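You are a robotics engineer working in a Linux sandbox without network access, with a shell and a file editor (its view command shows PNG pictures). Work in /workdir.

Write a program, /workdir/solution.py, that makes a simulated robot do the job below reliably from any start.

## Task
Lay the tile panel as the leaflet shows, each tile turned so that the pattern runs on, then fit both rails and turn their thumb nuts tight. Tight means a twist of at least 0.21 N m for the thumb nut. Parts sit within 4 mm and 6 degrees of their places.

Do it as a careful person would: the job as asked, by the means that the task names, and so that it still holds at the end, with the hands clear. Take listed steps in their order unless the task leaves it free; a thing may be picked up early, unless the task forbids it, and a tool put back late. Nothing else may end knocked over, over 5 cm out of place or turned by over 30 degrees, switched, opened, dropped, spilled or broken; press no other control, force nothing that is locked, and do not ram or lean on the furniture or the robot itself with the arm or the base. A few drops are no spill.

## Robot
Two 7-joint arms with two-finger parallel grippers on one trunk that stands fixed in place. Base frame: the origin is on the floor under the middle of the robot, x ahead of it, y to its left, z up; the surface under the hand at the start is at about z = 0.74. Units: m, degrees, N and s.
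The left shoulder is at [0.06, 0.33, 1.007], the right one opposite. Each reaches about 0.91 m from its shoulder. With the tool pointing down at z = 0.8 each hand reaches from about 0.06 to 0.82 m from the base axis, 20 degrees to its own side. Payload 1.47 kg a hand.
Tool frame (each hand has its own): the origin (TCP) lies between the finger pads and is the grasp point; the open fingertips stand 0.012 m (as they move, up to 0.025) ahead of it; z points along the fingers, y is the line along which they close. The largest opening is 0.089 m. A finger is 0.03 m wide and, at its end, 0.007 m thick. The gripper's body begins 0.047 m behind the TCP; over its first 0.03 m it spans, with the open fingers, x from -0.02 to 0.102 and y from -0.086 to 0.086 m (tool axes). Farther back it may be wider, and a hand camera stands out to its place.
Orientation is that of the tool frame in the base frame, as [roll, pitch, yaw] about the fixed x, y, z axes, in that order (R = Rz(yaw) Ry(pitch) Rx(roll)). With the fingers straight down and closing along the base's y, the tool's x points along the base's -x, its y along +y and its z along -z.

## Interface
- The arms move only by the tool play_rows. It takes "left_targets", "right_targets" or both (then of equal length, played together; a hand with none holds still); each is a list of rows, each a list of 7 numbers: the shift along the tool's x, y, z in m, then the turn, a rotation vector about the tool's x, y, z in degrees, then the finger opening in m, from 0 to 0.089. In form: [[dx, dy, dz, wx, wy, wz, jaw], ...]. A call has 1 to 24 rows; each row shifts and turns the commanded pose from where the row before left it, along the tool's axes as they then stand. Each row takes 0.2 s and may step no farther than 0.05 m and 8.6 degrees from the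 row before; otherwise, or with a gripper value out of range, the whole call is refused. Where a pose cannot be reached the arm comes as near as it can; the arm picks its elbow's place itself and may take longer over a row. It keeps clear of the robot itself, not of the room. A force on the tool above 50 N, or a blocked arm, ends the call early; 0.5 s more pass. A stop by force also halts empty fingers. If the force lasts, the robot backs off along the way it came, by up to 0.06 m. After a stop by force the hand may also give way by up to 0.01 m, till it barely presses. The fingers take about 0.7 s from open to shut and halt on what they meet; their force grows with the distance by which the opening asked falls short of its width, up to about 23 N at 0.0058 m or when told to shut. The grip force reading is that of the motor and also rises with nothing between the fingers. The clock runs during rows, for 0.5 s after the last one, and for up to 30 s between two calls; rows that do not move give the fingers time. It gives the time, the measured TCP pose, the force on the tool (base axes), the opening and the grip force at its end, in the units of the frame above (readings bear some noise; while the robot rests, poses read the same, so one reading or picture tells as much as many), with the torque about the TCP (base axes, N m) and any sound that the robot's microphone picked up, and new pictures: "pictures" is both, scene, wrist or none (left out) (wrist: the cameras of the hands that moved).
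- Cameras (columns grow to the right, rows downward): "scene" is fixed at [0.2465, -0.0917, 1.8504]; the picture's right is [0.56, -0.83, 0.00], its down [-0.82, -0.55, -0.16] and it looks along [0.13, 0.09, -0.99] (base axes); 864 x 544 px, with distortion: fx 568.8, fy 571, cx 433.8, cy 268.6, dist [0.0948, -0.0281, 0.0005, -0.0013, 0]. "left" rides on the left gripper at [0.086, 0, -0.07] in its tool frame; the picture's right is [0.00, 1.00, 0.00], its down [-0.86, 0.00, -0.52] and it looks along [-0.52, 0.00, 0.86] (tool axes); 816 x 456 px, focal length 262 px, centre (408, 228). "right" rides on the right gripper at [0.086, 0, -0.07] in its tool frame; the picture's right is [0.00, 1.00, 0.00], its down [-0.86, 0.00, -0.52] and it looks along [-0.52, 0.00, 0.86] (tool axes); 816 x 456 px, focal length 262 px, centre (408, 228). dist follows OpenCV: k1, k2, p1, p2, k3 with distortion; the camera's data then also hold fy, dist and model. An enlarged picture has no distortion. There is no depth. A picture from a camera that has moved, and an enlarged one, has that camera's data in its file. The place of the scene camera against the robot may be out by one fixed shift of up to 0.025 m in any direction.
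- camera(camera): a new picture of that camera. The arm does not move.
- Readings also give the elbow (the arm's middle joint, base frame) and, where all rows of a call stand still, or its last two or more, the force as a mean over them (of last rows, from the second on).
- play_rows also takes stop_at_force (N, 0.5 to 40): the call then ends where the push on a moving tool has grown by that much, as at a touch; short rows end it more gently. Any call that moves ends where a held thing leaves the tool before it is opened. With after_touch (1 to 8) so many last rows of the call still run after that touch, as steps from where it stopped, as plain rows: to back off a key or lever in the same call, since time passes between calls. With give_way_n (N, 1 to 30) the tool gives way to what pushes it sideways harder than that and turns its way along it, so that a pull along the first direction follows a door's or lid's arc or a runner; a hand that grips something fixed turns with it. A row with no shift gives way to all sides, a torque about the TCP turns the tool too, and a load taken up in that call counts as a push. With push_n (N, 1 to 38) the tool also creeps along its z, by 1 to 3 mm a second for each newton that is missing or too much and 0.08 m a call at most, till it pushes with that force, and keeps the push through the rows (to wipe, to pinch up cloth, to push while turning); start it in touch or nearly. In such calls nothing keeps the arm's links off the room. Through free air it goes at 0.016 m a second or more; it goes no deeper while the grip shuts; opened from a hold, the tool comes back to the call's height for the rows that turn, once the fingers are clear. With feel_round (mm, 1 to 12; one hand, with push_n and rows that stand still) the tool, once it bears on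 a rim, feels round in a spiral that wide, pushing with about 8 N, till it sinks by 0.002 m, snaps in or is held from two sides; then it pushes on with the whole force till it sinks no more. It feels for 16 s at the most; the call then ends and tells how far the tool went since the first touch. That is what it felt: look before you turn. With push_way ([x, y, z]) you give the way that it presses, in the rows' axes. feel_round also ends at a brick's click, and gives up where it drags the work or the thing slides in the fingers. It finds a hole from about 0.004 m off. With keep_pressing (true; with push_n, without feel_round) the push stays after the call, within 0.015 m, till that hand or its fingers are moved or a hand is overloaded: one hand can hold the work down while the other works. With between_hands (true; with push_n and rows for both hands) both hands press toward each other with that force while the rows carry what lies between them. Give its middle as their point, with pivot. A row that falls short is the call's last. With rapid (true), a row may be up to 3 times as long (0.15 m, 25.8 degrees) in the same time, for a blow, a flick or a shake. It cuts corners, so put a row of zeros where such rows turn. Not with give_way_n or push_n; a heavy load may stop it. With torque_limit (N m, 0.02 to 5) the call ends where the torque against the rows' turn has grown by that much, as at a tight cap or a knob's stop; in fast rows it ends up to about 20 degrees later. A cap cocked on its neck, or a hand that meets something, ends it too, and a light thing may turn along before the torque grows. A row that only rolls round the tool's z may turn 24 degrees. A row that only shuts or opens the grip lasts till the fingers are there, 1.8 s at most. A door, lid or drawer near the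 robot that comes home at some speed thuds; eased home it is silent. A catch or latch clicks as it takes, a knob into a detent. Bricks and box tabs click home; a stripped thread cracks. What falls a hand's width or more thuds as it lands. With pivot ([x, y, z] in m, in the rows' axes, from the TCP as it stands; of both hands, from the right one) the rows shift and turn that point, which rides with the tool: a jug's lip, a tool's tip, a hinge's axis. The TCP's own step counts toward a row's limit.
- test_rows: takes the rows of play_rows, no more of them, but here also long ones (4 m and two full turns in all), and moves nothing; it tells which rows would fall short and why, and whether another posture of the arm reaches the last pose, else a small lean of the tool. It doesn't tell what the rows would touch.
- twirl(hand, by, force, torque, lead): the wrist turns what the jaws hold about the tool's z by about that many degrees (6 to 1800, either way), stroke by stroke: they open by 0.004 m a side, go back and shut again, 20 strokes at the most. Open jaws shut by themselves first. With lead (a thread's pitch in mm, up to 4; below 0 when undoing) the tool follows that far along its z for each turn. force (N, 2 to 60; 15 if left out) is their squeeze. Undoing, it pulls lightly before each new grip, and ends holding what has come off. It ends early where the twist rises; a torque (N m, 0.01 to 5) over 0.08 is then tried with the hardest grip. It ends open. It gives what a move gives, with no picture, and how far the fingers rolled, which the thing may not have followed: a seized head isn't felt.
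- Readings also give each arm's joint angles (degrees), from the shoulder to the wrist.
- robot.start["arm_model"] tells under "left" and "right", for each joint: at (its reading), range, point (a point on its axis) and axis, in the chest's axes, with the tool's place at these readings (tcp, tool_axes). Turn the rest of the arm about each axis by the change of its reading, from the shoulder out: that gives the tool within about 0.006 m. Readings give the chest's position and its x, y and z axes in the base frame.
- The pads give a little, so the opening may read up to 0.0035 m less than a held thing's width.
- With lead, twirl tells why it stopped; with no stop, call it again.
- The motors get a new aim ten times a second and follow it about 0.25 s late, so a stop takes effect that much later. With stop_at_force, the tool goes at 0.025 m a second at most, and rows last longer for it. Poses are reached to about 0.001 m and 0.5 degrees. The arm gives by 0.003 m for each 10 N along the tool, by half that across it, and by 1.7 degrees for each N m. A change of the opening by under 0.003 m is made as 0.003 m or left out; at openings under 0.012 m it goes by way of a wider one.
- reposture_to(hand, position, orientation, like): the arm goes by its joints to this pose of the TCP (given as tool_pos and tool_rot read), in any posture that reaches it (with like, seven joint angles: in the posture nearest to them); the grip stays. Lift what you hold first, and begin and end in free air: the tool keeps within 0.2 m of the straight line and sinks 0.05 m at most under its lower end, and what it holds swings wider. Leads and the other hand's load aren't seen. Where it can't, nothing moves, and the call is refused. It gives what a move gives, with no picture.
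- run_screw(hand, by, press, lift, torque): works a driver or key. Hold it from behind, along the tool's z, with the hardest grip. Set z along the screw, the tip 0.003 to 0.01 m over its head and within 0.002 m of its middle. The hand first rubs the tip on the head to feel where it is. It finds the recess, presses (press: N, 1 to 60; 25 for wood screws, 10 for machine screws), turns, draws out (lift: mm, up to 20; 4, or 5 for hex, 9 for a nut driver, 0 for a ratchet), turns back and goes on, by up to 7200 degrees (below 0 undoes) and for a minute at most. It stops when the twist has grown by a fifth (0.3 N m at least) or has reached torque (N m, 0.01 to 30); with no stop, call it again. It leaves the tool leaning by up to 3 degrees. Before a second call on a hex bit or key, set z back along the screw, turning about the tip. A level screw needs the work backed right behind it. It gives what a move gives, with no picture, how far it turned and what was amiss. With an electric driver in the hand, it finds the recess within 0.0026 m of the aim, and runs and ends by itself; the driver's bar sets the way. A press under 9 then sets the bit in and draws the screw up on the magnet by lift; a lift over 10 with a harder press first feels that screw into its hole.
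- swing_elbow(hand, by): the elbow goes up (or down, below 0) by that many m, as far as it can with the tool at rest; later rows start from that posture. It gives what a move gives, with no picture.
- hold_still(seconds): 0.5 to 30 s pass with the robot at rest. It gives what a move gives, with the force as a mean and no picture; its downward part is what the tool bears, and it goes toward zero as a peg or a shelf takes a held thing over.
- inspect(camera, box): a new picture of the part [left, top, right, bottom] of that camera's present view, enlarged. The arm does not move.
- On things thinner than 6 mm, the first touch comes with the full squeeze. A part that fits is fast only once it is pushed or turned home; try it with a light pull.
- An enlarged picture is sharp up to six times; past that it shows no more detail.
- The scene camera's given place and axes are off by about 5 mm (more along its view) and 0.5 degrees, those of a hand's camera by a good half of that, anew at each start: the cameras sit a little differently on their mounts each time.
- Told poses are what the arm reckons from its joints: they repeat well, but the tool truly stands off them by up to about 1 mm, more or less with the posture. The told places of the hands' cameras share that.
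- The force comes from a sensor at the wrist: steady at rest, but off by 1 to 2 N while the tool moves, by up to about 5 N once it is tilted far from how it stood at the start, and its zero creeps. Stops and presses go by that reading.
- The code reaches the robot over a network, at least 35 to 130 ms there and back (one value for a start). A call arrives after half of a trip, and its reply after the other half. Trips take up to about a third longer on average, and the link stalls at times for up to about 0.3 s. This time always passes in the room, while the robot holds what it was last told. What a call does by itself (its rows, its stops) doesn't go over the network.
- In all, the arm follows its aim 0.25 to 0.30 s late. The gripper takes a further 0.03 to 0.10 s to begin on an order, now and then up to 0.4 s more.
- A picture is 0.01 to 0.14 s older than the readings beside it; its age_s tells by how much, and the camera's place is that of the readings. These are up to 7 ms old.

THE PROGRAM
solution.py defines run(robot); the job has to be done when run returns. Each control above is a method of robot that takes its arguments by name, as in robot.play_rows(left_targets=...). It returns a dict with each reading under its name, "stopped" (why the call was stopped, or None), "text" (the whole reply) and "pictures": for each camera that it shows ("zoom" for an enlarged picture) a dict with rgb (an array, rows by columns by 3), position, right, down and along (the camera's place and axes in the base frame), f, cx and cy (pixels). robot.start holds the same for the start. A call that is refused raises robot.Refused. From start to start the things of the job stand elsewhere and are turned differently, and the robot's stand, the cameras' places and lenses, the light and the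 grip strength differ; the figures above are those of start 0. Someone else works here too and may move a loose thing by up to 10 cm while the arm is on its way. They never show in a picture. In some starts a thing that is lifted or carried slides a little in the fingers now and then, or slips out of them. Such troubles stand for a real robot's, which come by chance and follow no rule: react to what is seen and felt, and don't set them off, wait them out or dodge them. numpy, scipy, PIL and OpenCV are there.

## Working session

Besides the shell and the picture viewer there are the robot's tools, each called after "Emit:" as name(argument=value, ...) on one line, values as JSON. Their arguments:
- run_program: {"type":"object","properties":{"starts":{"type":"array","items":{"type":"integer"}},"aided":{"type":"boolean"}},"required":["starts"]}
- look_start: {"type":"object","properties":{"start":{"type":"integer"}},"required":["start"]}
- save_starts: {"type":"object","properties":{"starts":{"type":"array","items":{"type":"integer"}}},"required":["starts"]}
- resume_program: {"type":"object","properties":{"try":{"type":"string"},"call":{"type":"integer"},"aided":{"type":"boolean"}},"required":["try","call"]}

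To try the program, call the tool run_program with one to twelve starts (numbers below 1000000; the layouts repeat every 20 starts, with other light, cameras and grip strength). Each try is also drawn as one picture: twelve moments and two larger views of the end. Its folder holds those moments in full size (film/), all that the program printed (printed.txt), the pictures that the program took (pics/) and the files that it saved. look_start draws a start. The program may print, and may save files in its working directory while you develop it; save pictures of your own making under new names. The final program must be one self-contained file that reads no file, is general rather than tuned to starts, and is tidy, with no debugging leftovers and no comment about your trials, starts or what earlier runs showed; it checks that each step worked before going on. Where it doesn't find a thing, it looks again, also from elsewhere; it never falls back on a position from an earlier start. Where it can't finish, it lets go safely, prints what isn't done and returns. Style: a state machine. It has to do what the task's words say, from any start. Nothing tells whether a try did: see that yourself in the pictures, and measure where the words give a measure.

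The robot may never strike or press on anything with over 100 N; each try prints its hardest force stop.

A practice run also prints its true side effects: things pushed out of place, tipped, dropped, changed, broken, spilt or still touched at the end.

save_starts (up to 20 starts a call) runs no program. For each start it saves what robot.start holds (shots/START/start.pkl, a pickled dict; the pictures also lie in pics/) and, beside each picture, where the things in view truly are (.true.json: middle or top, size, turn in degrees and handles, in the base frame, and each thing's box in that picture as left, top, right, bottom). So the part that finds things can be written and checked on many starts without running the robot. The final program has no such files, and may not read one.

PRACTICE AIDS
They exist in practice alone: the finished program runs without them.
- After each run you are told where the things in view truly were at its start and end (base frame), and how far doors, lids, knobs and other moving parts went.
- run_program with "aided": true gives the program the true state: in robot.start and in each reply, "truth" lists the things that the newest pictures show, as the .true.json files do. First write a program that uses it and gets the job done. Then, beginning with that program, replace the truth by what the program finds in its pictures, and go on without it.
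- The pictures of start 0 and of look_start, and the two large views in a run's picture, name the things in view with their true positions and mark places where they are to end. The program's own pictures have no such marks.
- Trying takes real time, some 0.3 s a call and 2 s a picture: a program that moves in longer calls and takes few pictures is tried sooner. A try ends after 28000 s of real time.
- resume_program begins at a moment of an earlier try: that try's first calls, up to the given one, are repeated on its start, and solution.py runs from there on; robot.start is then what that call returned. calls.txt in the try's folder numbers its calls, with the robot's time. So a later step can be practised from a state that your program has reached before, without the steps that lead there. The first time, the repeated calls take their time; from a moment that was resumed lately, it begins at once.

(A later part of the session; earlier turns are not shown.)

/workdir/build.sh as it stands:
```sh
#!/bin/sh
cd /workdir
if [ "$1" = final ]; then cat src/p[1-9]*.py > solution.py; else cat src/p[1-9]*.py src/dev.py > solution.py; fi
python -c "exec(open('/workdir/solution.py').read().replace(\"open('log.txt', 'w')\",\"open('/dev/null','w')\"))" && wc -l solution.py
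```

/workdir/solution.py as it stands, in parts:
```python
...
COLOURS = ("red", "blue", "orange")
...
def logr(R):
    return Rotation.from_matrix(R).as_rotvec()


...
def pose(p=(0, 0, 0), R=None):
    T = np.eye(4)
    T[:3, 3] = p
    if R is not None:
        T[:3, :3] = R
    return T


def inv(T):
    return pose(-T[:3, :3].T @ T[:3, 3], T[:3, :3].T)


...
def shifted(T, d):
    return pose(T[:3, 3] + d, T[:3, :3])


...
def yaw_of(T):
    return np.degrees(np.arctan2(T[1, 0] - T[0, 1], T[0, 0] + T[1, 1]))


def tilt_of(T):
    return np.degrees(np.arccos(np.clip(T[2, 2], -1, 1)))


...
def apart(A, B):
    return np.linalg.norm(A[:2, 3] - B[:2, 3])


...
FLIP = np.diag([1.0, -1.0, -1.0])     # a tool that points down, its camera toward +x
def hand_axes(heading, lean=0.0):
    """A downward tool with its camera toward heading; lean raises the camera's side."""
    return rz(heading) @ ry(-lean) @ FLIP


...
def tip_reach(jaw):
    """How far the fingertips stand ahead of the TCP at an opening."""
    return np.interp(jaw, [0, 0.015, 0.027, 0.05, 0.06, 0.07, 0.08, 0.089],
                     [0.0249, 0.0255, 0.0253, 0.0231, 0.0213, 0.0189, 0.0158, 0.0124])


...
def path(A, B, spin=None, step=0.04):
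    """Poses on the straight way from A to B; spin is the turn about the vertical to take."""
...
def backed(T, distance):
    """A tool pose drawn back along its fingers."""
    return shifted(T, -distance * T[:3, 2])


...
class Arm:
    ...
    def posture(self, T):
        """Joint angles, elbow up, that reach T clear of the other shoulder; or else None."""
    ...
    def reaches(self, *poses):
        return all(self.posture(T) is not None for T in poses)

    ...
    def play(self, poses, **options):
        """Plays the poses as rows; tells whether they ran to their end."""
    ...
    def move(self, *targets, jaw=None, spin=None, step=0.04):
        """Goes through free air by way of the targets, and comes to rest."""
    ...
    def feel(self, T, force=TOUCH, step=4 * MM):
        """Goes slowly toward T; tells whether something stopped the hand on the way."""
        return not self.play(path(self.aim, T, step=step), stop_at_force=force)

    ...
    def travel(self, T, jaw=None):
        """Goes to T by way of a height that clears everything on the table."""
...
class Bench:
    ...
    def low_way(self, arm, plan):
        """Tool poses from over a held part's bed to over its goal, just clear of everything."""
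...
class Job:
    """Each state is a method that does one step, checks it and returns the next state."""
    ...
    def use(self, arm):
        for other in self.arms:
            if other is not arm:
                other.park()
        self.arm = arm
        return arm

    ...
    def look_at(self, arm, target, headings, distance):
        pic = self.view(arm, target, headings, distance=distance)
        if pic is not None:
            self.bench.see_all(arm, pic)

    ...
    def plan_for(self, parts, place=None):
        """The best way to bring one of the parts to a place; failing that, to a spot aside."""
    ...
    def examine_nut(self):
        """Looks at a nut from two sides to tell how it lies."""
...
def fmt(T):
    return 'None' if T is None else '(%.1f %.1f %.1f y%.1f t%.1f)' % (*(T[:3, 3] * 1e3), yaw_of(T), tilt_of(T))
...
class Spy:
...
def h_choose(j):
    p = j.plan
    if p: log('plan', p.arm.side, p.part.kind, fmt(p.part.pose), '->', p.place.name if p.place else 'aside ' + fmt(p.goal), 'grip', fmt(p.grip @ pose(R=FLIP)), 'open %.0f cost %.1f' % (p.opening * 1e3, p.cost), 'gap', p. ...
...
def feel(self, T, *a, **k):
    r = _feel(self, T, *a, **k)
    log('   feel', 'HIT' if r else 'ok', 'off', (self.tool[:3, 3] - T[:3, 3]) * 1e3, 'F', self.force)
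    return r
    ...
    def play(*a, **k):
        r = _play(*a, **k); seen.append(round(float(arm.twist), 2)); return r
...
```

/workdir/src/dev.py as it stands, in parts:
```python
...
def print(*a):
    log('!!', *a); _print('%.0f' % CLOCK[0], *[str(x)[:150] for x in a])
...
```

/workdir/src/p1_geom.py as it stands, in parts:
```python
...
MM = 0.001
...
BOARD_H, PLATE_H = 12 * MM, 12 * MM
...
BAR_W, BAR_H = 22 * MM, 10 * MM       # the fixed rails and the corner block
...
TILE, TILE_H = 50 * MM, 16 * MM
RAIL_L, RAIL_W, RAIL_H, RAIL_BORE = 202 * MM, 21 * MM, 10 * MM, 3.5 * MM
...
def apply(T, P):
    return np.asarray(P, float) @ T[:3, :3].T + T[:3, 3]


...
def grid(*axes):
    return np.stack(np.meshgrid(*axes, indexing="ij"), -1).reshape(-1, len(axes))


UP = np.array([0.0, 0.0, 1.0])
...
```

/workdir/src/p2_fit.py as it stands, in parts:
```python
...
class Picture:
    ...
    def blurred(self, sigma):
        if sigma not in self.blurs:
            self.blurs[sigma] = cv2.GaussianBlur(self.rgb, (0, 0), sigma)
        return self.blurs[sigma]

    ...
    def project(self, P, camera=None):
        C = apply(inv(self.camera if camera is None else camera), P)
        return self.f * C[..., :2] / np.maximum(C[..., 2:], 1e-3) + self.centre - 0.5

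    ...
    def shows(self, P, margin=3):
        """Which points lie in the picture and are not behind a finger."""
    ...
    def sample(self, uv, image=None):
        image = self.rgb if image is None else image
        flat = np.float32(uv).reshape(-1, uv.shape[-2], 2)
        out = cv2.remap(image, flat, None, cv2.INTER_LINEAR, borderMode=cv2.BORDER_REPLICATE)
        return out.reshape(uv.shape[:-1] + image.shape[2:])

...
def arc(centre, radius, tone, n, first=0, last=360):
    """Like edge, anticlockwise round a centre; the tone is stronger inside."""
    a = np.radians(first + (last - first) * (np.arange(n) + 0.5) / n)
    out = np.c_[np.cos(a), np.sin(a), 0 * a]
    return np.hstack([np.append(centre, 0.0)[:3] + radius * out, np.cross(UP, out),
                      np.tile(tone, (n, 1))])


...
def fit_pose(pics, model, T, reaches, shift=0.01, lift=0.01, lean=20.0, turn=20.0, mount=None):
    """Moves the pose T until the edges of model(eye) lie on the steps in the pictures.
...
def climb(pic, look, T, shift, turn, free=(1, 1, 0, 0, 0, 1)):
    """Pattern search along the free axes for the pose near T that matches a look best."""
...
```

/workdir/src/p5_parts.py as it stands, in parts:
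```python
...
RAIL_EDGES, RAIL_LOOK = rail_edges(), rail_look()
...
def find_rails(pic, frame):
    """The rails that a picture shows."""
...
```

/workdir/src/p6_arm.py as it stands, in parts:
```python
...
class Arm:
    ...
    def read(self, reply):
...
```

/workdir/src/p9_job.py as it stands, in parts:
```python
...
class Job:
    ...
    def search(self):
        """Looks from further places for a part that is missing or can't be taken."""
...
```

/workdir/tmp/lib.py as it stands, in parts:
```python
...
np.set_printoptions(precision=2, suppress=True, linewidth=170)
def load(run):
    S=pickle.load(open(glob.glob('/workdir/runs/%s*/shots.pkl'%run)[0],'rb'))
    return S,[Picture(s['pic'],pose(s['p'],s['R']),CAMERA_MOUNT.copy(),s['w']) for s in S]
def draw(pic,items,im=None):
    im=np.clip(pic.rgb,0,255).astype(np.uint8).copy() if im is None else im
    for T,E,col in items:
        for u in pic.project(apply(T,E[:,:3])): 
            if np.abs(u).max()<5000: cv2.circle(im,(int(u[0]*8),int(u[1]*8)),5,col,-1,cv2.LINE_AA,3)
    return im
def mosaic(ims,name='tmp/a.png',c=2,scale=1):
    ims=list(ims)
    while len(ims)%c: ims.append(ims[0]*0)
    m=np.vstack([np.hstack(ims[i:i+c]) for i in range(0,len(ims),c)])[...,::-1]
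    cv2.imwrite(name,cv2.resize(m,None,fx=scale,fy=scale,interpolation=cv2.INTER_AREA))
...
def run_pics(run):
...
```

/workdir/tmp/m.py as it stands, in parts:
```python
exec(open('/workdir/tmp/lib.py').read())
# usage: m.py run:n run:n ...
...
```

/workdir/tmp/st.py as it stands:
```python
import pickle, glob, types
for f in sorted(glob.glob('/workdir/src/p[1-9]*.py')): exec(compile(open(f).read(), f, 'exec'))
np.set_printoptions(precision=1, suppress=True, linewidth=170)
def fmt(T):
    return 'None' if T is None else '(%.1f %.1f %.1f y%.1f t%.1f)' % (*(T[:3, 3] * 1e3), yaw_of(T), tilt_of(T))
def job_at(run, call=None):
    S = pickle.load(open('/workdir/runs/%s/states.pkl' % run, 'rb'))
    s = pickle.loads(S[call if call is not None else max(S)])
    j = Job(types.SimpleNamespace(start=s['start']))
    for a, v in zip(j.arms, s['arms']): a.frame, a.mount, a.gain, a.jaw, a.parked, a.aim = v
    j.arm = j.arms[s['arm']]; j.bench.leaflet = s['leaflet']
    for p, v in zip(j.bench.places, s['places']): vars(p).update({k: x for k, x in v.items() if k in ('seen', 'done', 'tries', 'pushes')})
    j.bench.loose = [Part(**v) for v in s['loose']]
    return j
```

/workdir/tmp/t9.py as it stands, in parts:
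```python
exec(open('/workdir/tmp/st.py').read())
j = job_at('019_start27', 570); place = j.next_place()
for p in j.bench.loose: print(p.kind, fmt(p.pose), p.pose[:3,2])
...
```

```bash
cd /workdir && cat > tmp/c1.py <<'E'
exec(open('tmp/st.py').read()); exec(open('tmp/lib.py').read().split("def load")[0].split('\n',2)[2]); 
src=open('tmp/lib.py').read(); exec(src[src.index('def draw'):])
ims=[]
for r in ['0','21','22','3','24','25','26','27']:
    run='019_start'+r
    M,get=run_pics(run)
    S=pickle.load(open('runs/%s/states.pkl'%run,'rb')); first=min(S)
    j=job_at(run,first)
    for m in [m for m in M if m['n']<=first][-2:]:
        p=get(m['n']); out=[]
        for part in j.bench.loose:
            if part.kind=='nut': pts=apply(part.pose,np.vstack([arc((0,0,-4*MM),r_,UP,16)[:,:3] for r_ in (6*MM,9*MM)]))
            elif part.kind=='orange': pts=apply(part.pose,arc((-TILE/2,-TILE/2),29*MM,UP,16,10,80)[:,:3])
            else: continue
            if p.shows(pts).all():
                c=p.sample(p.project(pts)[None])[0]; q=np.median(c,0)
                out.append('%s %s rg%.2f bg%.2f'%(part.kind[:3],q.astype(int),q[0]/q[1],q[2]/q[1]))
        print(r,m['side'],' | '.join(out))
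E
python tmp/c1.py
```

```text
0 right ora [254 169  81] rg1.50 bg0.48 | ora [253 165  78] rg1.53 bg0.47 | ora [248 159  73] rg1.55 bg0.46 | nut [176 136  59] rg1.29 bg0.44
0 left ora [215 135  58] rg1.59 bg0.43 | nut [124  94  39] rg1.32 bg0.42
21 right ora [249 169  89] rg1.47 bg0.53 | ora [245 163  82] rg1.50 bg0.51 | ora [244 158  73] rg1.54 bg0.46 | nut [137 106  46] rg1.30 bg0.44
21 left ora [240 150  66] rg1.60 bg0.44 | nut [219 174  80] rg1.26 bg0.46
22 right ora [252 168  82] rg1.50 bg0.49 | ora [247 159  74] rg1.55 bg0.47 | ora [243 155  70] rg1.57 bg0.45 | nut [145 109  48] rg1.32 bg0.44
22 left ora [260 189  84] rg1.37 bg0.44 | nut [225 175  79] rg1.29 bg0.45
3 right ora [224 139  65] rg1.61 bg0.47 | ora [256 167  77] rg1.53 bg0.46 | ora [239 148  62] rg1.61 bg0.42 | nut [223 178  85] rg1.25 bg0.48
3 left ora [188 112  50] rg1.68 bg0.44 | nut [123  94  42] rg1.31 bg0.45
24 right ora [235 162  81] rg1.45 bg0.50 | ora [232 153  71] rg1.51 bg0.47 | ora [224 141  55] rg1.59 bg0.39 | nut [236 222 134] rg1.06 bg0.61
24 left ora [177 104  43] rg1.69 bg0.42 | nut [145 113  49] rg1.29 bg0.44
25 right ora [260 191  93] rg1.36 bg0.49 | ora [260 175  81] rg1.48 bg0.46 | ora [260 194  94] rg1.34 bg0.49
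25 left ora [191 115  52] rg1.66 bg0.45 | nut [190 150  69] rg1.26 bg0.46
26 right ora [251 163  75] rg1.54 bg0.46 | ora [250 165  77] rg1.52 bg0.47 | ora [250 171  82] rg1.46 bg0.48 | nut [250 219 112] rg1.14 bg0.51
26 left ora [244 153  66] rg1.59 bg0.43 | nut [240 190  88] rg1.26 bg0.47
27 right ora [214 134  59] rg1.60 bg0.45 | ora [219 138  65] rg1.58 bg0.47 | ora [223 141  64] rg1.58 bg0.45 | nut [241 232 147] rg1.04 bg0.63
27 left ora [248 155  76] rg1.59 bg0.49 | nut [246 203 104] rg1.21 bg0.51
```

```bash
cd /workdir && grep -h -B3 -E "left the|leaves|slipped|slid" runs/01[1-9]*/log.txt | cut -c1-200 | head -70; for d in runs/019*; do echo $d $(grep "in hand" $d/log.txt | awk '{gsub(/[()]/,""); if ($4*$4+$5*$5>4 || $6*$6>9 || $8*$8+$9*$9>9) print "["$4,$5,$6,$8,$9,$10"]"}'); done
```

```text
 228.0 #137 grasp left
 231.0    feel ok off [ 0.1  0.2 -0.8] F [-0.1  0.1  0.6]
 232.8 #140 carry left
 236.1    #142 stopped: stopped in row 6 (left hand): the held thing left the tool; the commanded pose is now the measured one
 236.1 !! Setback in carry: the left arm did not arrive: stopped in row 6 (left hand): the held thing left the tool; the commanded pose is now the measured one
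--
 843.2 #483 grasp left
 846.3    feel ok off [ 0.1  0.2 -0.1] F [-0.2  0.6  0.5]
 847.7 #486 carry left
 849.1    #487 stopped: stopped in row 5 (left hand): the held thing left the tool; the commanded pose is now the measured one
 849.1 !! Setback in carry: the left arm did not arrive: stopped in row 5 (left hand): the held thing left the tool; the commanded pose is now the measured one
--
2080.7 #1284 grasp left
2083.9    feel ok off [-0.1  0.4 -0.5] F [ 0.   0.2 -0.1]
2085.7 #1287 carry left
2087.1    #1288 stopped: stopped in row 4 (left hand): the held thing left the tool; the commanded pose is now the measured one
2087.1 !! Setback in carry: the left arm did not arrive: stopped in row 4 (left hand): the held thing left the tool; the commanded pose is now the measured one
--
 551.6 #365 grasp right
 554.6    feel ok off [ 0.3 -0.2 -0.3] F [0.5 0.5 0.1]
 556.4 #368 carry right
 565.9    #371 stopped: stopped in row 10 (right hand): the held thing left the tool; the commanded pose is now the measured one
 565.9 !! Setback in carry: the right arm did not arrive: stopped in row 10 (right hand): the held thing left the tool; the commanded pose is now the measured one
--
 379.2 #238 grasp right
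 382.2    feel ok off [-0.   0.2 -0.2] F [0.  0.2 0.2]
 384.0 #241 carry right
 389.0    #243 stopped: stopped in row 16 (right hand): the held thing left the tool; the commanded pose is now the measured one
 389.0 !! Setback in carry: the right arm did not arrive: stopped in row 16 (right hand): the held thing left the tool; the commanded pose is now the measured one
--
 867.0 #554 grasp right
 869.9    feel ok off [-0.  -0.  -0.5] F [0.2 0.6 0.5]
 871.3 #557 carry right
 874.3    #559 stopped: stopped in row 6 (right hand): the held thing left the tool; the commanded pose is now the measured one
 874.3 !! Setback in carry: the right arm did not arrive: stopped in row 6 (right hand): the held thing left the tool; the commanded pose is now the measured one
--
 197.2 #132 grasp left
 200.1    feel ok off [-0.1  0.  -0.2] F [ 0.   0.  -0.2]
 201.4 #135 carry left
 203.3    #136 stopped: stopped in row 5 (left hand): the held thing left the tool; the commanded pose is now the measured one
 203.3 !! Setback in carry: the left arm did not arrive: stopped in row 5 (left hand): the held thing left the tool; the commanded pose is now the measured one
--
 512.0 #332 grasp right
 515.0    feel ok off [ 0.1 -0.1 -0.2] F [0.8 0.5 0.5]
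 516.4 #335 carry right
 520.8    #337 stopped: stopped in row 13 (right hand): the held thing left the tool; the commanded pose is now the measured one
 520.8 !! Setback in carry: the right arm did not arrive: stopped in row 13 (right hand): the held thing left the tool; the commanded pose is now the measured one
--
 244.8 #159 grasp right
 247.8    feel ok off [0.6 0.  0.2] F [ 0.  -0.1  0.3]
 249.3 #162 carry right
 251.0    #163 stopped: stopped in row 4 (right hand): the held thing left the tool; the commanded pose is now the measured one
 251.0 !! Setback in carry: the right arm did not arrive: stopped in row 4 (right hand): the held thing left the tool; the commanded pose is now the measured one
--
 318.1 #201 grasp left
 321.2    feel ok off [-0.1 -0.  -0.5] F [-0.3  0.   0.4]
 322.6 #204 carry left
 325.7    #206 stopped: stopped in row 6 (left hand): the held thing left the tool; the commanded pose is now the measured one
 325.7 !! Setback in carry: the left arm did not arrive: stopped in row 6 (left hand): the held thing left the tool; the commanded pose is now the measured one
--
 640.7 #405 grasp right
 643.7    feel ok off [ 0.3 -0.2 -0.2] F [ 0.1  0.3 -0.2]
 645.1 #408 carry right
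 647.0    #409 stopped: stopped in row 5 (right hand): the held thing left the tool; the commanded pose is now the measured one
 647.0 !! Setback in carry: the right arm did not arrive: stopped in row 5 (right hand): the held thing left the tool; the commanded pose is now the measured one
--
 174.7 #109 grasp right
 178.1    feel ok off [-0.   0.  -0.8] F [-0.1  0.1  0. ]
 179.6 #112 carry right
 181.4    #113 stopped: stopped in row 4 (right hand): the held thing left the tool; the commanded pose is now the measured one
runs/019_start0 [0.13 -0.09 6.46 0.50 0.09 0.13]
runs/019_start21 [-0.07 0.25 3.81 -0.01 -0.38 -0.16] [1.34 0.29 5.58 0.02 -0.66 -0.17]
runs/019_start22
runs/019_start24 [-0.16 0.52 3.85 0.08 -0.47 -0.16]
runs/019_start25
runs/019_start26 [-0.77 -0.14 3.17 -0.18 0.02 0.04] [0.17 0.22 3.27 0.47 0.42 0.39] [0.36 -0.04 6.71 0.49 0.05 0.26]
runs/019_start27
runs/019_start3 [-0.49 0.17 5.21 0.21 0.11 0.15]
```

```bash
cd /workdir && cat > tmp/h.py <<'E'
exec(open('/workdir/tmp/st.py').read())
import sys, time
src=open('/workdir/tmp/lib.py').read(); exec(src[src.index('def draw'):])
E
cat > tmp/c2.py <<'E'
exec(open('tmp/h.py').read())
ims=[]
for r in ['0','21','22','3','24','25','26','27']:
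    run='019_start'+r
    M,get=run_pics(run)
    log=open('runs/%s/log.txt'%run).read().split('\n')
    n=[int(l.split('#')[1].split()[0]) for l in log if ' inspect ' in l][-1]
    k=min(m['n'] for m in M if m['n']>n); p=get(k); F=p.m['frame']; out=[]
    for name,pts in dict(bar=grid([0.112],np.linspace(-.09,.09,12),[BAR_H]),rail=grid(np.linspace(-.07,.07,12),[-.1127+.006],[BAR_H]),white=grid([0.0766+0.015],np.linspace(-.04,.04,12),[TILE_H]),orange=arc((0,0,TILE_H),29*MM,UP,24)[:,:3],board=grid(np.linspace(-.07,.07,12),[-.145],[-PLATE_H])).items():
        q=np.median(p.sample(p.project(apply(F,pts))[None])[0],0)
        out.append('%s %s %.2f %.2f'%(name,q.astype(int),q[0]/q[1],q[2]/q[1]))
    print(r,' | '.join(out)); ims.append(p.raw)
mosaic([ims[i] for i in (2,3,5,7)],'tmp/a.png',2,0.8)
E
python tmp/c2.py
```

```text
0 bar [220 173 113] 1.27 0.65 | rail [228 184 125] 1.24 0.68 | white [241 228 203] 1.06 0.89 | orange [238 155  72] 1.53 0.47 | board [133  97  74] 1.37 0.76
21 bar [256 213 143] 1.20 0.67 | rail [255 218 151] 1.17 0.69 | white [256 254 236] 1.01 0.93 | orange [256 178  91] 1.44 0.52 | board [162 121  93] 1.34 0.77
22 bar [260 217 142] 1.20 0.66 | rail [260 237 162] 1.10 0.68 | white [260 254 247] 1.02 0.97 | orange [260 194  91] 1.34 0.47 | board [168 123  94] 1.36 0.76
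3 bar [204 161 105] 1.27 0.65 | rail [242 192 129] 1.26 0.67 | white [235 217 191] 1.08 0.88 | orange [253 160  75] 1.57 0.47 | board [137 102  79] 1.35 0.78
24 bar [229 196 136] 1.17 0.69 | rail [228 194 137] 1.17 0.71 | white [231 233 220] 0.99 0.94 | orange [229 156  78] 1.47 0.50 | board [137 101  76] 1.36 0.76
25 bar [246 201 137] 1.22 0.69 | rail [237 191 132] 1.24 0.69 | white [246 251 234] 0.98 0.93 | orange [239 151  71] 1.58 0.47 | board [143 106  84] 1.34 0.79
26 bar [233 184 121] 1.27 0.66 | rail [242 196 132] 1.23 0.68 | white [252 241 214] 1.05 0.89 | orange [251 162  75] 1.54 0.46 | board [140 102  77] 1.38 0.76
27 bar [236 193 130] 1.22 0.67 | rail [221 175 116] 1.26 0.66 | white [241 240 220] 1.00 0.92 | orange [232 149  70] 1.55 0.47 | board [136 101  78] 1.35 0.78
```

View /workdir/tmp/a.png

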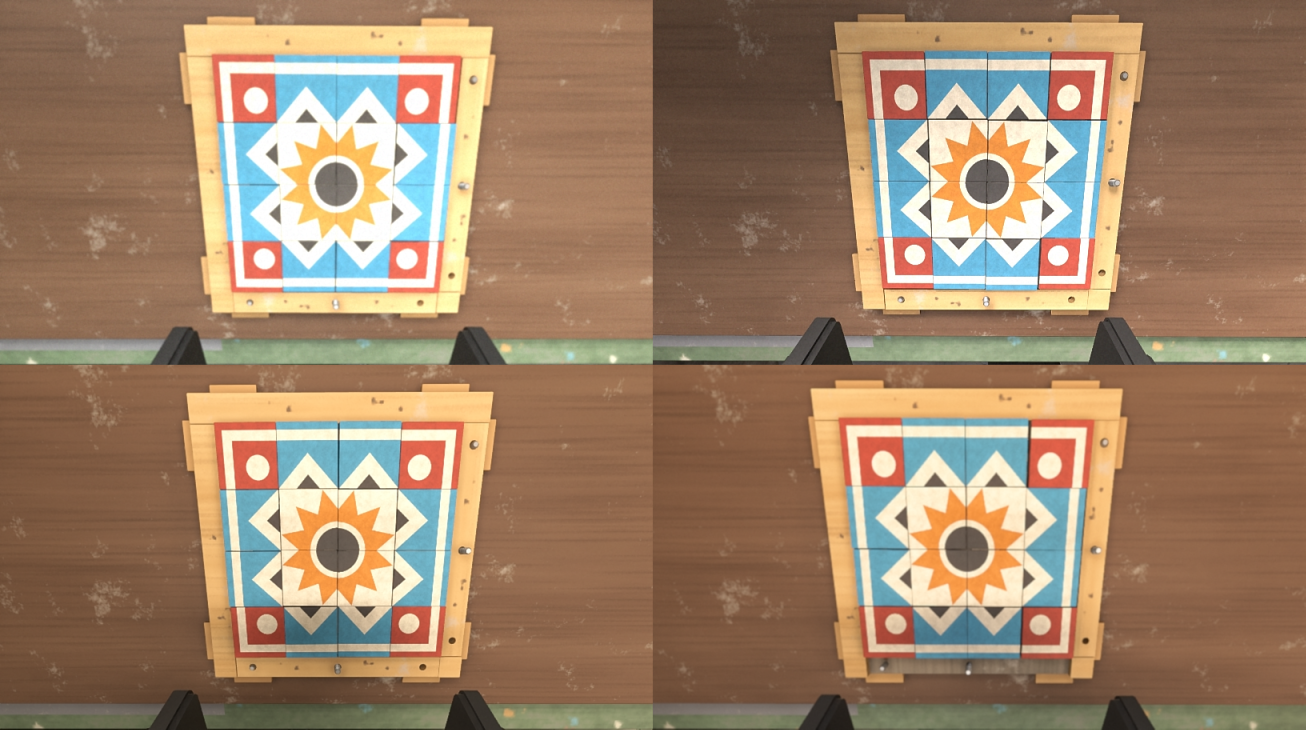

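```bash
cd /workdir && grep -l test_rows runs/*/calls.txt | head; grep -rh -i -A3 "test_rows\|fall short" runs/00*/printed.txt runs/00*/log.txt 2>/dev/null | cut -c1-300 | head -20; ls tmp | head -80
```

```text
a.png
b.png
c.png
c1.py
c2.py
e1.py
e2.py
e3.py
e4.py
e5.py
ed.py
h.py
lib.py
m.py
m1.py
m2.py
m3.py
seat0.pkl
st.py
survey_main.py
t1.py
t10.py
t2.py
t3.py
t4.py
t5.py
t6.py
t7.py
t8.py
t9.py
v.py
```

```bash
cd /workdir && cat > tmp/x1.py <<'E'

def rows_of(arm, poses):
    part = [arm.aim] + poses
    return [[*map(float, D[:3, 3]), *map(float, np.degrees(logr(D[:3, :3]))), arm.jaw] for D in (inv(A) @ B for A, B in zip(part, part[1:]))]
def drag(j, arm, part, shift, force):
    top = part.pose @ pose(tip_reach(0) * UP, hand_axes(0))
    if not arm.reaches(top) or abs(yaw_of(top @ pose(R=FLIP))) > 100: top = part.pose @ pose(tip_reach(0) * UP, hand_axes(180))
    j.use(arm).travel(shifted(top, 0.03 * UP), 0)
    arm.feel(shifted(top, -4 * MM * UP), 3.0)
    r = arm.play(path(arm.aim, shifted(arm.aim, shift), step=4 * MM), push_n=force)
    log('drag', r, fmt(arm.tool), arm.force)
    arm.move(shifted(arm.aim, 0.03 * UP))
    j.look_at(arm, part.pose[:3, 3], [0, 90 * arm.sign], 0.3)
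    q = min([p for p in j.bench.loose if p.kind == part.kind], key=lambda p: apart(p.pose, part.pose))
    log('dragged', part.kind, fmt(part.pose), '->', fmt(q.pose), 'asked', shift * 1e3, force)
    return q
def experiment(self):
    b = self.bench; arm = self.arms[0]
    nuts = [p for p in b.loose if p.kind == 'nut' and p.pose[1, 3] > 0.5]
    if nuts:
        self.plan = self.plan_for(nuts); self.examine_nut()
        self.plan = self.plan_for(nuts); h_choose(self); plan = self.plan
        arm.travel(plan.hover, 0.04)
        aim = arm.aim; arm.aim = plan.take; arm.width = 0.027
        way = b.low_way(arm, plan); arm.aim = aim
        r = self.robot.test_rows(left_targets=rows_of(arm, [plan.take] + way[::2] + way[-1:]))
        log({k: v for k, v in r.items() if k != 'pictures'}); log(np.degrees(arm.joints))
        r = self.robot.test_rows(left_targets=rows_of(arm, [backed(arm.aim, 0.002)]))
        log({k: v for k, v in r.items() if k != 'pictures'})
        for y in (0.33, 0.45):
            arm.travel(pose([0.36, y, 0.85], hand_axes(0)))
            for hd in (0, 90, -90):
                arm.travel(pose([0.36, y, 0.85], hand_axes(hd)))
                r = self.robot.test_rows(left_targets=rows_of(arm, [pose([x, y, 0.8], hand_axes(hd)) for x in np.arange(0.34, 0.2, -0.01)]))
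                log(y, hd, r['text'][:400], [None if q is None else int(np.degrees(q[3])) for q in [arm.posture(pose([x, y, 0.8], hand_axes(hd))) for x in np.arange(0.34, 0.2, -0.01)]])
        return None
    rail = max([p for p in b.loose if p.kind == 'rail'], key=lambda p: p.pose[1, 3])
    rail = drag(self, arm, rail, 0.025 * arm.frame[:3, 1], 3)
    rail = drag(self, arm, rail, 0.02 * arm.frame[:3, 1], 6)
    t = min([p for p in b.loose if p.kind in COLOURS and tilt_of(p.pose) < 2 and p.pose[1, 3] > 0], key=lambda p: p.pose[1, 3])
    t = drag(self, arm, t, -0.015 * arm.frame[:3, 1], 3)
    t = drag(self, arm, t, 0.015 * arm.frame[:3, 1], 6)
    return None
Job.choose = experiment
E
./build.sh && cat tmp/x1.py >> solution.py
```

```text
1909 solution.py
```

Emit:
run_program(starts=[3,27], aided=true)

```text
start 3: the program ran to its end; ended at 180 s after 121 calls; force stops 0; side effects: none; picture: runs/020_start3/film.png
truly, at the start (base frame, m): little red tile middle [0.401, 0.391, 0.76], turned -109.0 degrees; little blue tile middle [0.401, 0.475, 0.76], turned -163.0 degrees; little blue tile middle [0.323, 0.278, 0.76], turned -168.0 degrees; little red tile middle [0.308, -0.107, 0.76], turned 13.0 degrees; little blue tile middle [0.272, -0.222, 0.76], turned 177.0 degrees; little orange tile middle [0.299, -0.334, 0.756], turned 15.0 degrees; little orange tile middle [0.448, 0.296, 0.76], turned -132.0 degrees; little blue tile middle [0.388, -0.183, 0.76], turned 88.0 degrees; little blue tile middle [0.539, 0.292, 0.76], turned 171.0 degrees; little orange tile middle [0.395, -0.328, 0.758], turned -159.0 degrees; little orange tile middle [0.47, -0.095, 0.76], turned 178.0 degrees; little blue tile middle [0.513, 0.558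, 0.748], turned 150.0 degrees; little red tile middle [0.306, 0.383, 0.76], turned 179.0 degrees; little blue tile middle [0.341, 0.554, 0.754], turned -33.0 degrees; little blue tile middle [0.388, -0.095, 0.76], turned -90.0 degrees; little red tile middle [0.621, -0.21, 0.754], turned 76.0 degrees
truly, at the end (base frame, m): little red tile middle [0.401, 0.391, 0.76], turned -109.0 degrees; little blue tile middle [0.401, 0.475, 0.76], turned -163.0 degrees; little blue tile middle [0.323, 0.278, 0.76], turned -168.0 degrees; little red tile middle [0.308, -0.107, 0.76], turned 13.0 degrees; little blue tile middle [0.272, -0.222, 0.76], turned 177.0 degrees; little orange tile middle [0.299, -0.334, 0.756], turned 15.0 degrees; little orange tile middle [0.448, 0.296, 0.76], turned -132.0 degrees; little blue tile middle [0.388, -0.183, 0.76], turned 88.0 degrees; little blue tile middle [0.539, 0.292, 0.76], turned 171.0 degrees; little orange tile middle [0.395, -0.328, 0.758], turned -159.0 degrees; little orange tile middle [0.47, -0.095, 0.76], turned 178.0 degrees; little blue tile middle [0.513, 0.558, 0.748], turned 150.0 degrees; little red tile middle [0.306, 0.383, 0.76], turned 179.0 degrees; little blue tile middle [0.423, 0.559, 0.748], turned -19.0 degrees; little blue tile middle [0.388, -0.095, 0.76], turned -90.0 degrees; little red tile middle [0.621, -0.21, 0.754], turned 76.0 degrees
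180 Not done: the red tile in row 1, column 1; the blue tile in row 1, column 2; the blue tile in row 1, column 3; the red tile in row 1, column 4; the bl

start 27: the program ran to its end; ended at 267 s after 167 calls; force stops 0; side effects: none; picture: runs/020_start27/film.png
truly, at the start (base frame, m): little red tile middle [0.46, 0.222, 0.76], turned 157.0 degrees; little blue tile middle [0.388, 0.233, 0.76], turned -178.0 degrees; little blue tile middle [0.252, 0.135, 0.757], turned -75.0 degrees; little red tile middle [0.256, -0.231, 0.758], turned -93.0 degrees; little blue tile middle [0.306, -0.333, 0.76], turned -92.0 degrees; little orange tile middle [0.335, -0.404, 0.76], turned 159.0 degrees; little orange tile middle [0.388, 0.145, 0.76], turned -92.0 degrees; little blue tile middle [0.388, -0.333, 0.76], turned 88.0 degrees; little blue tile middle [0.56, 0.155, 0.76], turned 90.0 degrees; little orange tile middle [0.47, -0.333, 0.76], turned 88.0 degrees; little orange tile middle [0.47, -0.245, 0.76], turned 178.0 degrees; little blue tile middle [0.553, 0.251, 0.76], turned 128.0 degrees; little red tile middle [0.306, 0.233, 0.76], turned 179.0 degrees; little blue tile middle [0.388, 0.321, 0.76], turned 88.0 degrees; little blue tile middle [0.385, -0.218, 0.76], turned 97.0 degrees; little red tile middle [0.42, -0.453, 0.76], turned -75.0 degrees
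truly, at the end (base frame, m): little red tile middle [0.46, 0.222, 0.76], turned 157.0 degrees; little blue tile middle [0.388, 0.233, 0.76], turned -178.0 degrees; little blue tile middle [0.252, 0.135, 0.757], turned -75.0 degrees; little red tile middle [0.256, -0.231, 0.758], turned -93.0 degrees; little blue tile middle [0.306, -0.333, 0.76], turned -92.0 degrees; little orange tile middle [0.335, -0.404, 0.76], turned 159.0 degrees; little orange tile middle [0.391, 0.147, 0.76], turned -92.0 degrees; little blue tile middle [0.388, -0.333, 0.76], turned 88.0 degrees; little blue tile middle [0.56, 0.155, 0.76], turned 90.0 degrees; little orange tile middle [0.47, -0.333, 0.76], turned 88.0 degrees; little orange tile middle [0.47, -0.245, 0.76], turned 178.0 degrees; little blue tile middle [0.553, 0.251, 0.76], turned 128.0 degrees; little red tile middle [0.306, 0.233, 0.76], turned 179.0 degrees; little blue tile middle [0.388, 0.321, 0.76], turned 88.0 degrees; little blue tile middle [0.385, -0.218, 0.76], turned 97.0 degrees; little red tile middle [0.42, -0.453, 0.76], turned -75.0 degrees
138 Setback in experiment: the left arm can't reach that pose
160 Setback in experiment: the left arm can't reach that pose
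181 Setback in experiment: the left arm can't reach that pose
203 Setback in experiment: the left arm can't reach that pose
266 Not done: the red tile in row 1, column 1; the blue tile in row 1, column 2; the blue tile in row 1, column 3; the red tile in row 1, column 4; the bl
```

```bash
cd /workdir && grep -A40 "plan left" runs/020_start3/log.txt | cut -c1-1100; grep -E "drag|feel|play_rows" runs/020_start27/log.txt | cut -c1-260 | tail -24
```

```text
 127.4 plan left nut (239.0 518.5 752.6 y178.4 t89.6) -> aside (308.1 462.6 771.9 y90.0 t14.6) grip (-14.7 0.0 6.1 y180.0 t39.6) open 39 cost 16.0 gap None
 138.5 {'stopped': None, 'text': 'every row is in reach', 'every row is in reach': '', 'truth': [{'name': 'little red tile', 'centre': [0.401, 0.391, 0.76], 'size': [0.05, 0.05, 0.016], 'yaw': -109.0, 'tilt': 0, 'foot_top_z': [0.752, 0.768]}, {'name': 'little blue tile', 'centre': [0.401, 0.475, 0.76], 'size': [0.05, 0.05, 0.016], 'yaw': -163.0, 'tilt': 0, 'foot_top_z': [0.752, 0.768]}, {'name': 'little blue tile', 'centre': [0.323, 0.278, 0.76], 'size': [0.05, 0.05, 0.016], 'yaw': -168.0, 'tilt': 0, 'foot_top_z': [0.752, 0.768]}, {'name': 'little red tile', 'centre': [0.308, -0.107, 0.76], 'size': [0.05, 0.05, 0.016], 'yaw': 13.0, 'tilt': 0, 'foot_top_z': [0.752, 0.768]}, {'name': 'little blue tile', 'centre': [0.272, -0.222, 0.76], 'size': [0.05, 0.05, 0.016], 'yaw': 177.0, 'tilt': 0, 'foot_top_z': [0.752, 0.768]}, {'name': 'little orange tile', 'centre': [0.299, -0.334, 0.756], 'size': [0.05, 0.05, 0.016], 'yaw': 15.0, 'tilt': 17, 'foot_top_z': [0.74, 0.773]}, {'name': 'little orange tile', 'centre': [0.448, 0.296, 0.76], 'size': [0.05, 0.05, 0.016], 'yaw': -132.0, 'tilt': 0, 'foo
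 138.5 [ -46.7  -86.5 -107.8  177.3  -62.8   58.1  -65.9]
 138.5 {'stopped': None, 'text': 'every row is in reach', 'every row is in reach': '', 'truth': [{'name': 'little red tile', 'centre': [0.401, 0.391, 0.76], 'size': [0.05, 0.05, 0.016], 'yaw': -109.0, 'tilt': 0, 'foot_top_z': [0.752, 0.768]}, {'name': 'little blue tile', 'centre': [0.401, 0.475, 0.76], 'size': [0.05, 0.05, 0.016], 'yaw': -163.0, 'tilt': 0, 'foot_top_z': [0.752, 0.768]}, {'name': 'little blue tile', 'centre': [0.323, 0.278, 0.76], 'size': [0.05, 0.05, 0.016], 'yaw': -168.0, 'tilt': 0, 'foot_top_z': [0.752, 0.768]}, {'name': 'little red tile', 'centre': [0.308, -0.107, 0.76], 'size': [0.05, 0.05, 0.016], 'yaw': 13.0, 'tilt': 0, 'foot_top_z': [0.752, 0.768]}, {'name': 'little blue tile', 'centre': [0.272, -0.222, 0.76], 'size': [0.05, 0.05, 0.016], 'yaw': 177.0, 'tilt': 0, 'foot_top_z': [0.752, 0.768]}, {'name': 'little orange tile', 'centre': [0.299, -0.334, 0.756], 'size': [0.05, 0.05, 0.016], 'yaw': 15.0, 'tilt': 17, 'foot_top_z': [0.74, 0.773]}, {'name': 'little orange tile', 'centre': [0.448, 0.296, 0.76], 'size': [0.05, 0.05, 0.016], 'yaw': -132.0, 'tilt': 0, 'foo
 148.3 0.33 0 left hand would fall short: row 13, 14, 15 (row 13: joint 4 at its end (1 is at the shoulder); short by 0.006 m and 0.0 degrees; another posture of the arm reaches the last pose) [166, 168, 170, 172, 174, 176, None, None, None, None, None, None, None, None, None]
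 153.5 0.33 90 left hand would fall short: row 13, 14, 15 (row 13: joint 4 at its end (1 is at the shoulder); short by 0.006 m and 0.0 degrees; no clear posture reaches the last pose from here; it does with the tool turned by [0.0, 15.0, 0.0] degrees about the base axes) [166, 168, 170, 172, 174, 176, None, None, None, None, None, None, None, None, None]
 160.4 0.33 -90 left hand would fall short: row 13, 14, 15 (row 13: joint 4 at its end (1 is at the shoulder); short by 0.006 m and 0.0 degrees; no clear posture reaches the last pose from here; it does with the tool turned by [-11.0, 11.0, 0.0] degrees about the base axes) [166, 168, 170, 172, 174, 176, None, None, None, None, None, None, None, None, None]
 168.5 0.45 0 every row is in reach [162, 163, 165, 167, 168, 170, 172, 173, 175, 177, None, None, None, None, None]
 173.6 0.45 90 every row is in reach [161, 163, 165, 167, 168, 170, 172, 173, 175, 177, None, None, None, None, None]
 180.4 0.45 -90 every row is in reach [162, 163, 165, 167, 168, 170, 172, 173, 175, 177, None, None, None, None, None]
 180.4 !! Not done: the red tile in row 1, column 1; the blue tile in row 1, column 2; the blue tile in row 1, column 3; the red tile in row 1, column 4; the blue tile in row 2, column 1; the orange tile in row 2, column 2; the orange tile in row 2, column 3; the blue tile in row 2, column 4; the blue tile in row 3, column 1; the orange tile in row 3, column 2; the orange tile in row 3, column 3; the blue tile in row 3, column 4; the red tile in row 4, column 1; the blue tile in row 4, column 2; the blue tile in row 4, column 3; the red tile in row 4, column 4; the right rail; the near rail; the right nut; the near nut
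 180.4 real 148 cpu 7
 173.3    feel HIT off [-0.1  0.2  4. ] F [ 0.2 -0.3  0. ]
 175.4    #109 play_rows {'push_n': 3} left joints allow a turn about the tool's z of: [200.0, -240.0] / head pan, tilt: [-8.9, 59.0] [[0.4695, 0.4521, 0.7747]]
 175.4 drag True (469.5 452.1 774.7 y-92.2 t179.9) [-0.3 -1.7  3.2]
 181.0 dragged rail (469.6 427.1 749.8 y-2.2 t0.0) -> (571.9 -324.4 761.1 y73.0 t0.0) asked [-0. 25.  0.] 3
 194.9    feel HIT off [-0.2 -0.2  3.8] F [ 0.4 -0.3  0.7]
 196.9    #122 play_rows {'push_n': 3} left joints allow a turn about the tool's z of: [200.0, -240.0] / head pan, tilt: [-8.9, 59.0] [[0.4711, 0.4712, 0.7747]]
 196.9 drag True (471.1 471.2 774.7 y-91.3 t179.9) [ 0.1 -1.4  2.8]
 202.6 dragged rail (470.9 446.5 749.8 y-1.3 t0.0) -> (571.9 -324.4 761.1 y73.0 t0.0) asked [-0. 25.  0.] 3
 216.5    feel HIT off [0.3 0.4 4.2] F [ 0.2 -0.3  0.2]
 218.5    #135 play_rows {'push_n': 3} left joints allow a turn about the tool's z of: [190.0, -240.0] / head pan, tilt: [-8.9, 59.0] [[0.471, 0.4908, 0.7745]]
 218.5 drag True (471.0 490.8 774.5 y178.3 t179.9) [ 0.  -1.2  3.3]
 224.2 dragged rail (471.2 465.5 749.8 y-1.7 t0.0) -> (472.2 483.0 749.8 y1.0 t0.0) asked [-0. 25.  0.] 3
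 230.3    feel HIT off [ 0.2 -0.1  3.8] F [-0.3  0.   0.4]
 232.0    #144 play_rows {'push_n': 6} left joints allow a turn about the tool's z of: [200.0, -240.0] / head pan, tilt: [-8.9, 59.0] [[0.4738, 0.5024, 0.7745]]
 232.0 drag True (473.8 502.4 774.5 y-179.0 t179.9) [ 0.4 -2.6  5.8]
 237.8 dragged rail (472.2 483.0 749.8 y1.0 t0.0) -> (571.9 -324.4 761.1 y73.0 t0.0) asked [-0. 20.  0.] 6
 245.8    feel HIT off [ 0.3 -0.1  3.9] F [ 0.6 -0.2  0. ]
 247.3    #153 play_rows {'push_n': 3} left joints allow a turn about the tool's z of: [200.0, -140.0] / head pan, tilt: [-8.9, 59.0] [[0.3888, 0.1302, 0.7925]]
 247.3 drag True (388.8 130.2 792.5 y-2.1 t179.8) [-0.4  1.7  3.4]
 252.7 dragged orange (388.7 145.3 767.8 y-2.2 t0.0) -> (388.6 134.1 767.8 y-2.3 t0.0) asked [  0. -15.  -0.] 3
 259.4    feel HIT off [-0.1 -0.6  3.8] F [ 0.2 -0.1  0. ]
 260.9    #162 play_rows {'push_n': 6} left joints allow a turn about the tool's z of: [200.0, -150.0] / head pan, tilt: [-8.9, 59.0] [[0.3909, 0.1468, 0.7925]]
 260.9 drag True (390.9 146.8 792.5 y50.8 t179.6) [ 1.4 -3.6  6. ]
 266.4 dragged orange (388.6 134.1 767.8 y-2.3 t0.0) -> (390.9 146.4 767.8 y-2.2 t0.0) asked [-0. 15.  0.] 6
```

```bash
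cd /workdir && cat > tmp/c3.py <<'E'
exec(open('tmp/h.py').read())
M,get=run_pics('020_start27'); ims=[]
for m in [m for m in M if m['n']>108][:8]:
    p=get(m['n']); R=find_rails(p,m['frame']); print(m['n'],[fmt(T) for T in R])
    ims.append(draw(p,[(T,RAIL_EDGES,(255,0,0)) for T in R]))
mosaic([ims[i] for i in (0,4)],'tmp/a.png',2,0.9)
E
python tmp/c3.py
```

```text
114 []
118 ['(470.9 446.5 749.8 y-1.3 t0.0)']
127 []
131 ['(471.2 465.5 749.8 y-1.7 t0.0)']
140 ['(472.2 483.0 749.8 y1.0 t0.0)']
149 []
158 []
167 []
```

View /workdir/tmp/a.png

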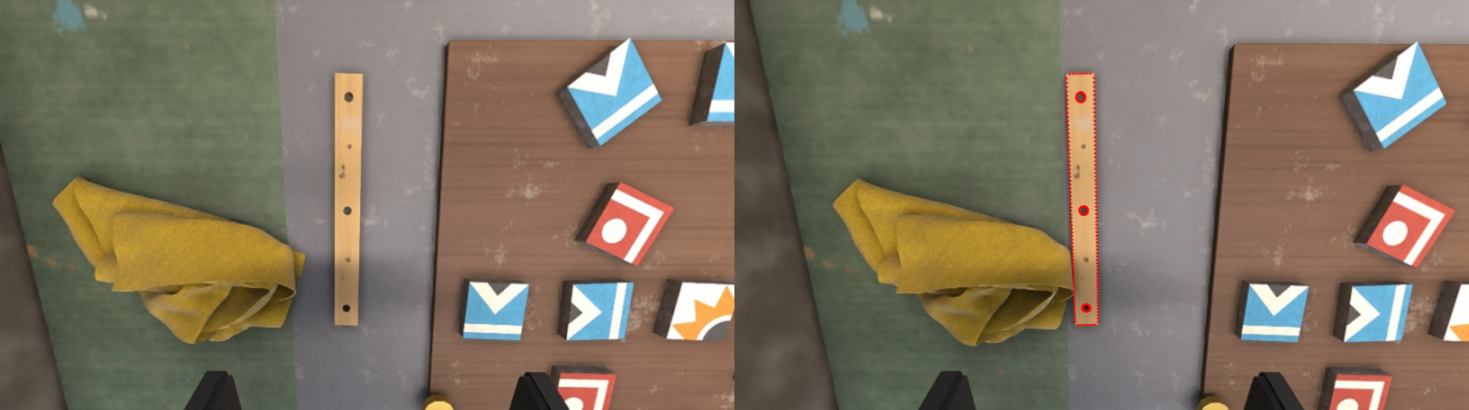

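```bash
cd /workdir && cat > tmp/c3.py <<'E'
exec(open('tmp/h.py').read())
M,get=run_pics('020_start27')
for n in (114,127,149):
    pic=get(n); frame=pic.m['frame']
    r, g, b = np.moveaxis(pic.blurred(1.5) + 4, -1, 0)
    wood = (r > g) & (r < 1.42 * g) & (b > 0.52 * g) & (b < 0.74 * g) & (g > np.median(g))
    z=frame[2, 3] - PLATE_H + RAIL_H
    for k,T in enumerate(search(pic, RAIL_LOOK, wood, z, 6 * MM, np.arange(0, 180, 5), 0.5)):
        U,m=climb(pic, RAIL_LOOK, T, 4 * MM, 2, (1, 1, 1, 0, 0, 1))
        V,ag,_=fit_pose([pic], lambda eye: RAIL_EDGES, U, np.array((6, 4, 2.5, 1.5, 1)) * MM,lean=(0.5, 8.0))
        print(n,fmt(T),fmt(U),'%.2f'%m,fmt(V),'%.2f'%ag)
        if k>3: break
E
python tmp/c3.py
```

```text
114 (528.9 442.8 761.8 y0.0 t0.0) (531.0 446.8 739.8 y-2.0 t0.0) 0.61 (531.5 445.4 749.0 y-1.3 t0.5) 0.53
127 (530.6 462.9 761.8 y0.0 t0.0) (530.6 462.9 743.8 y-4.0 t0.0) 0.61 (532.9 464.5 749.7 y-1.7 t0.3) 0.52
```

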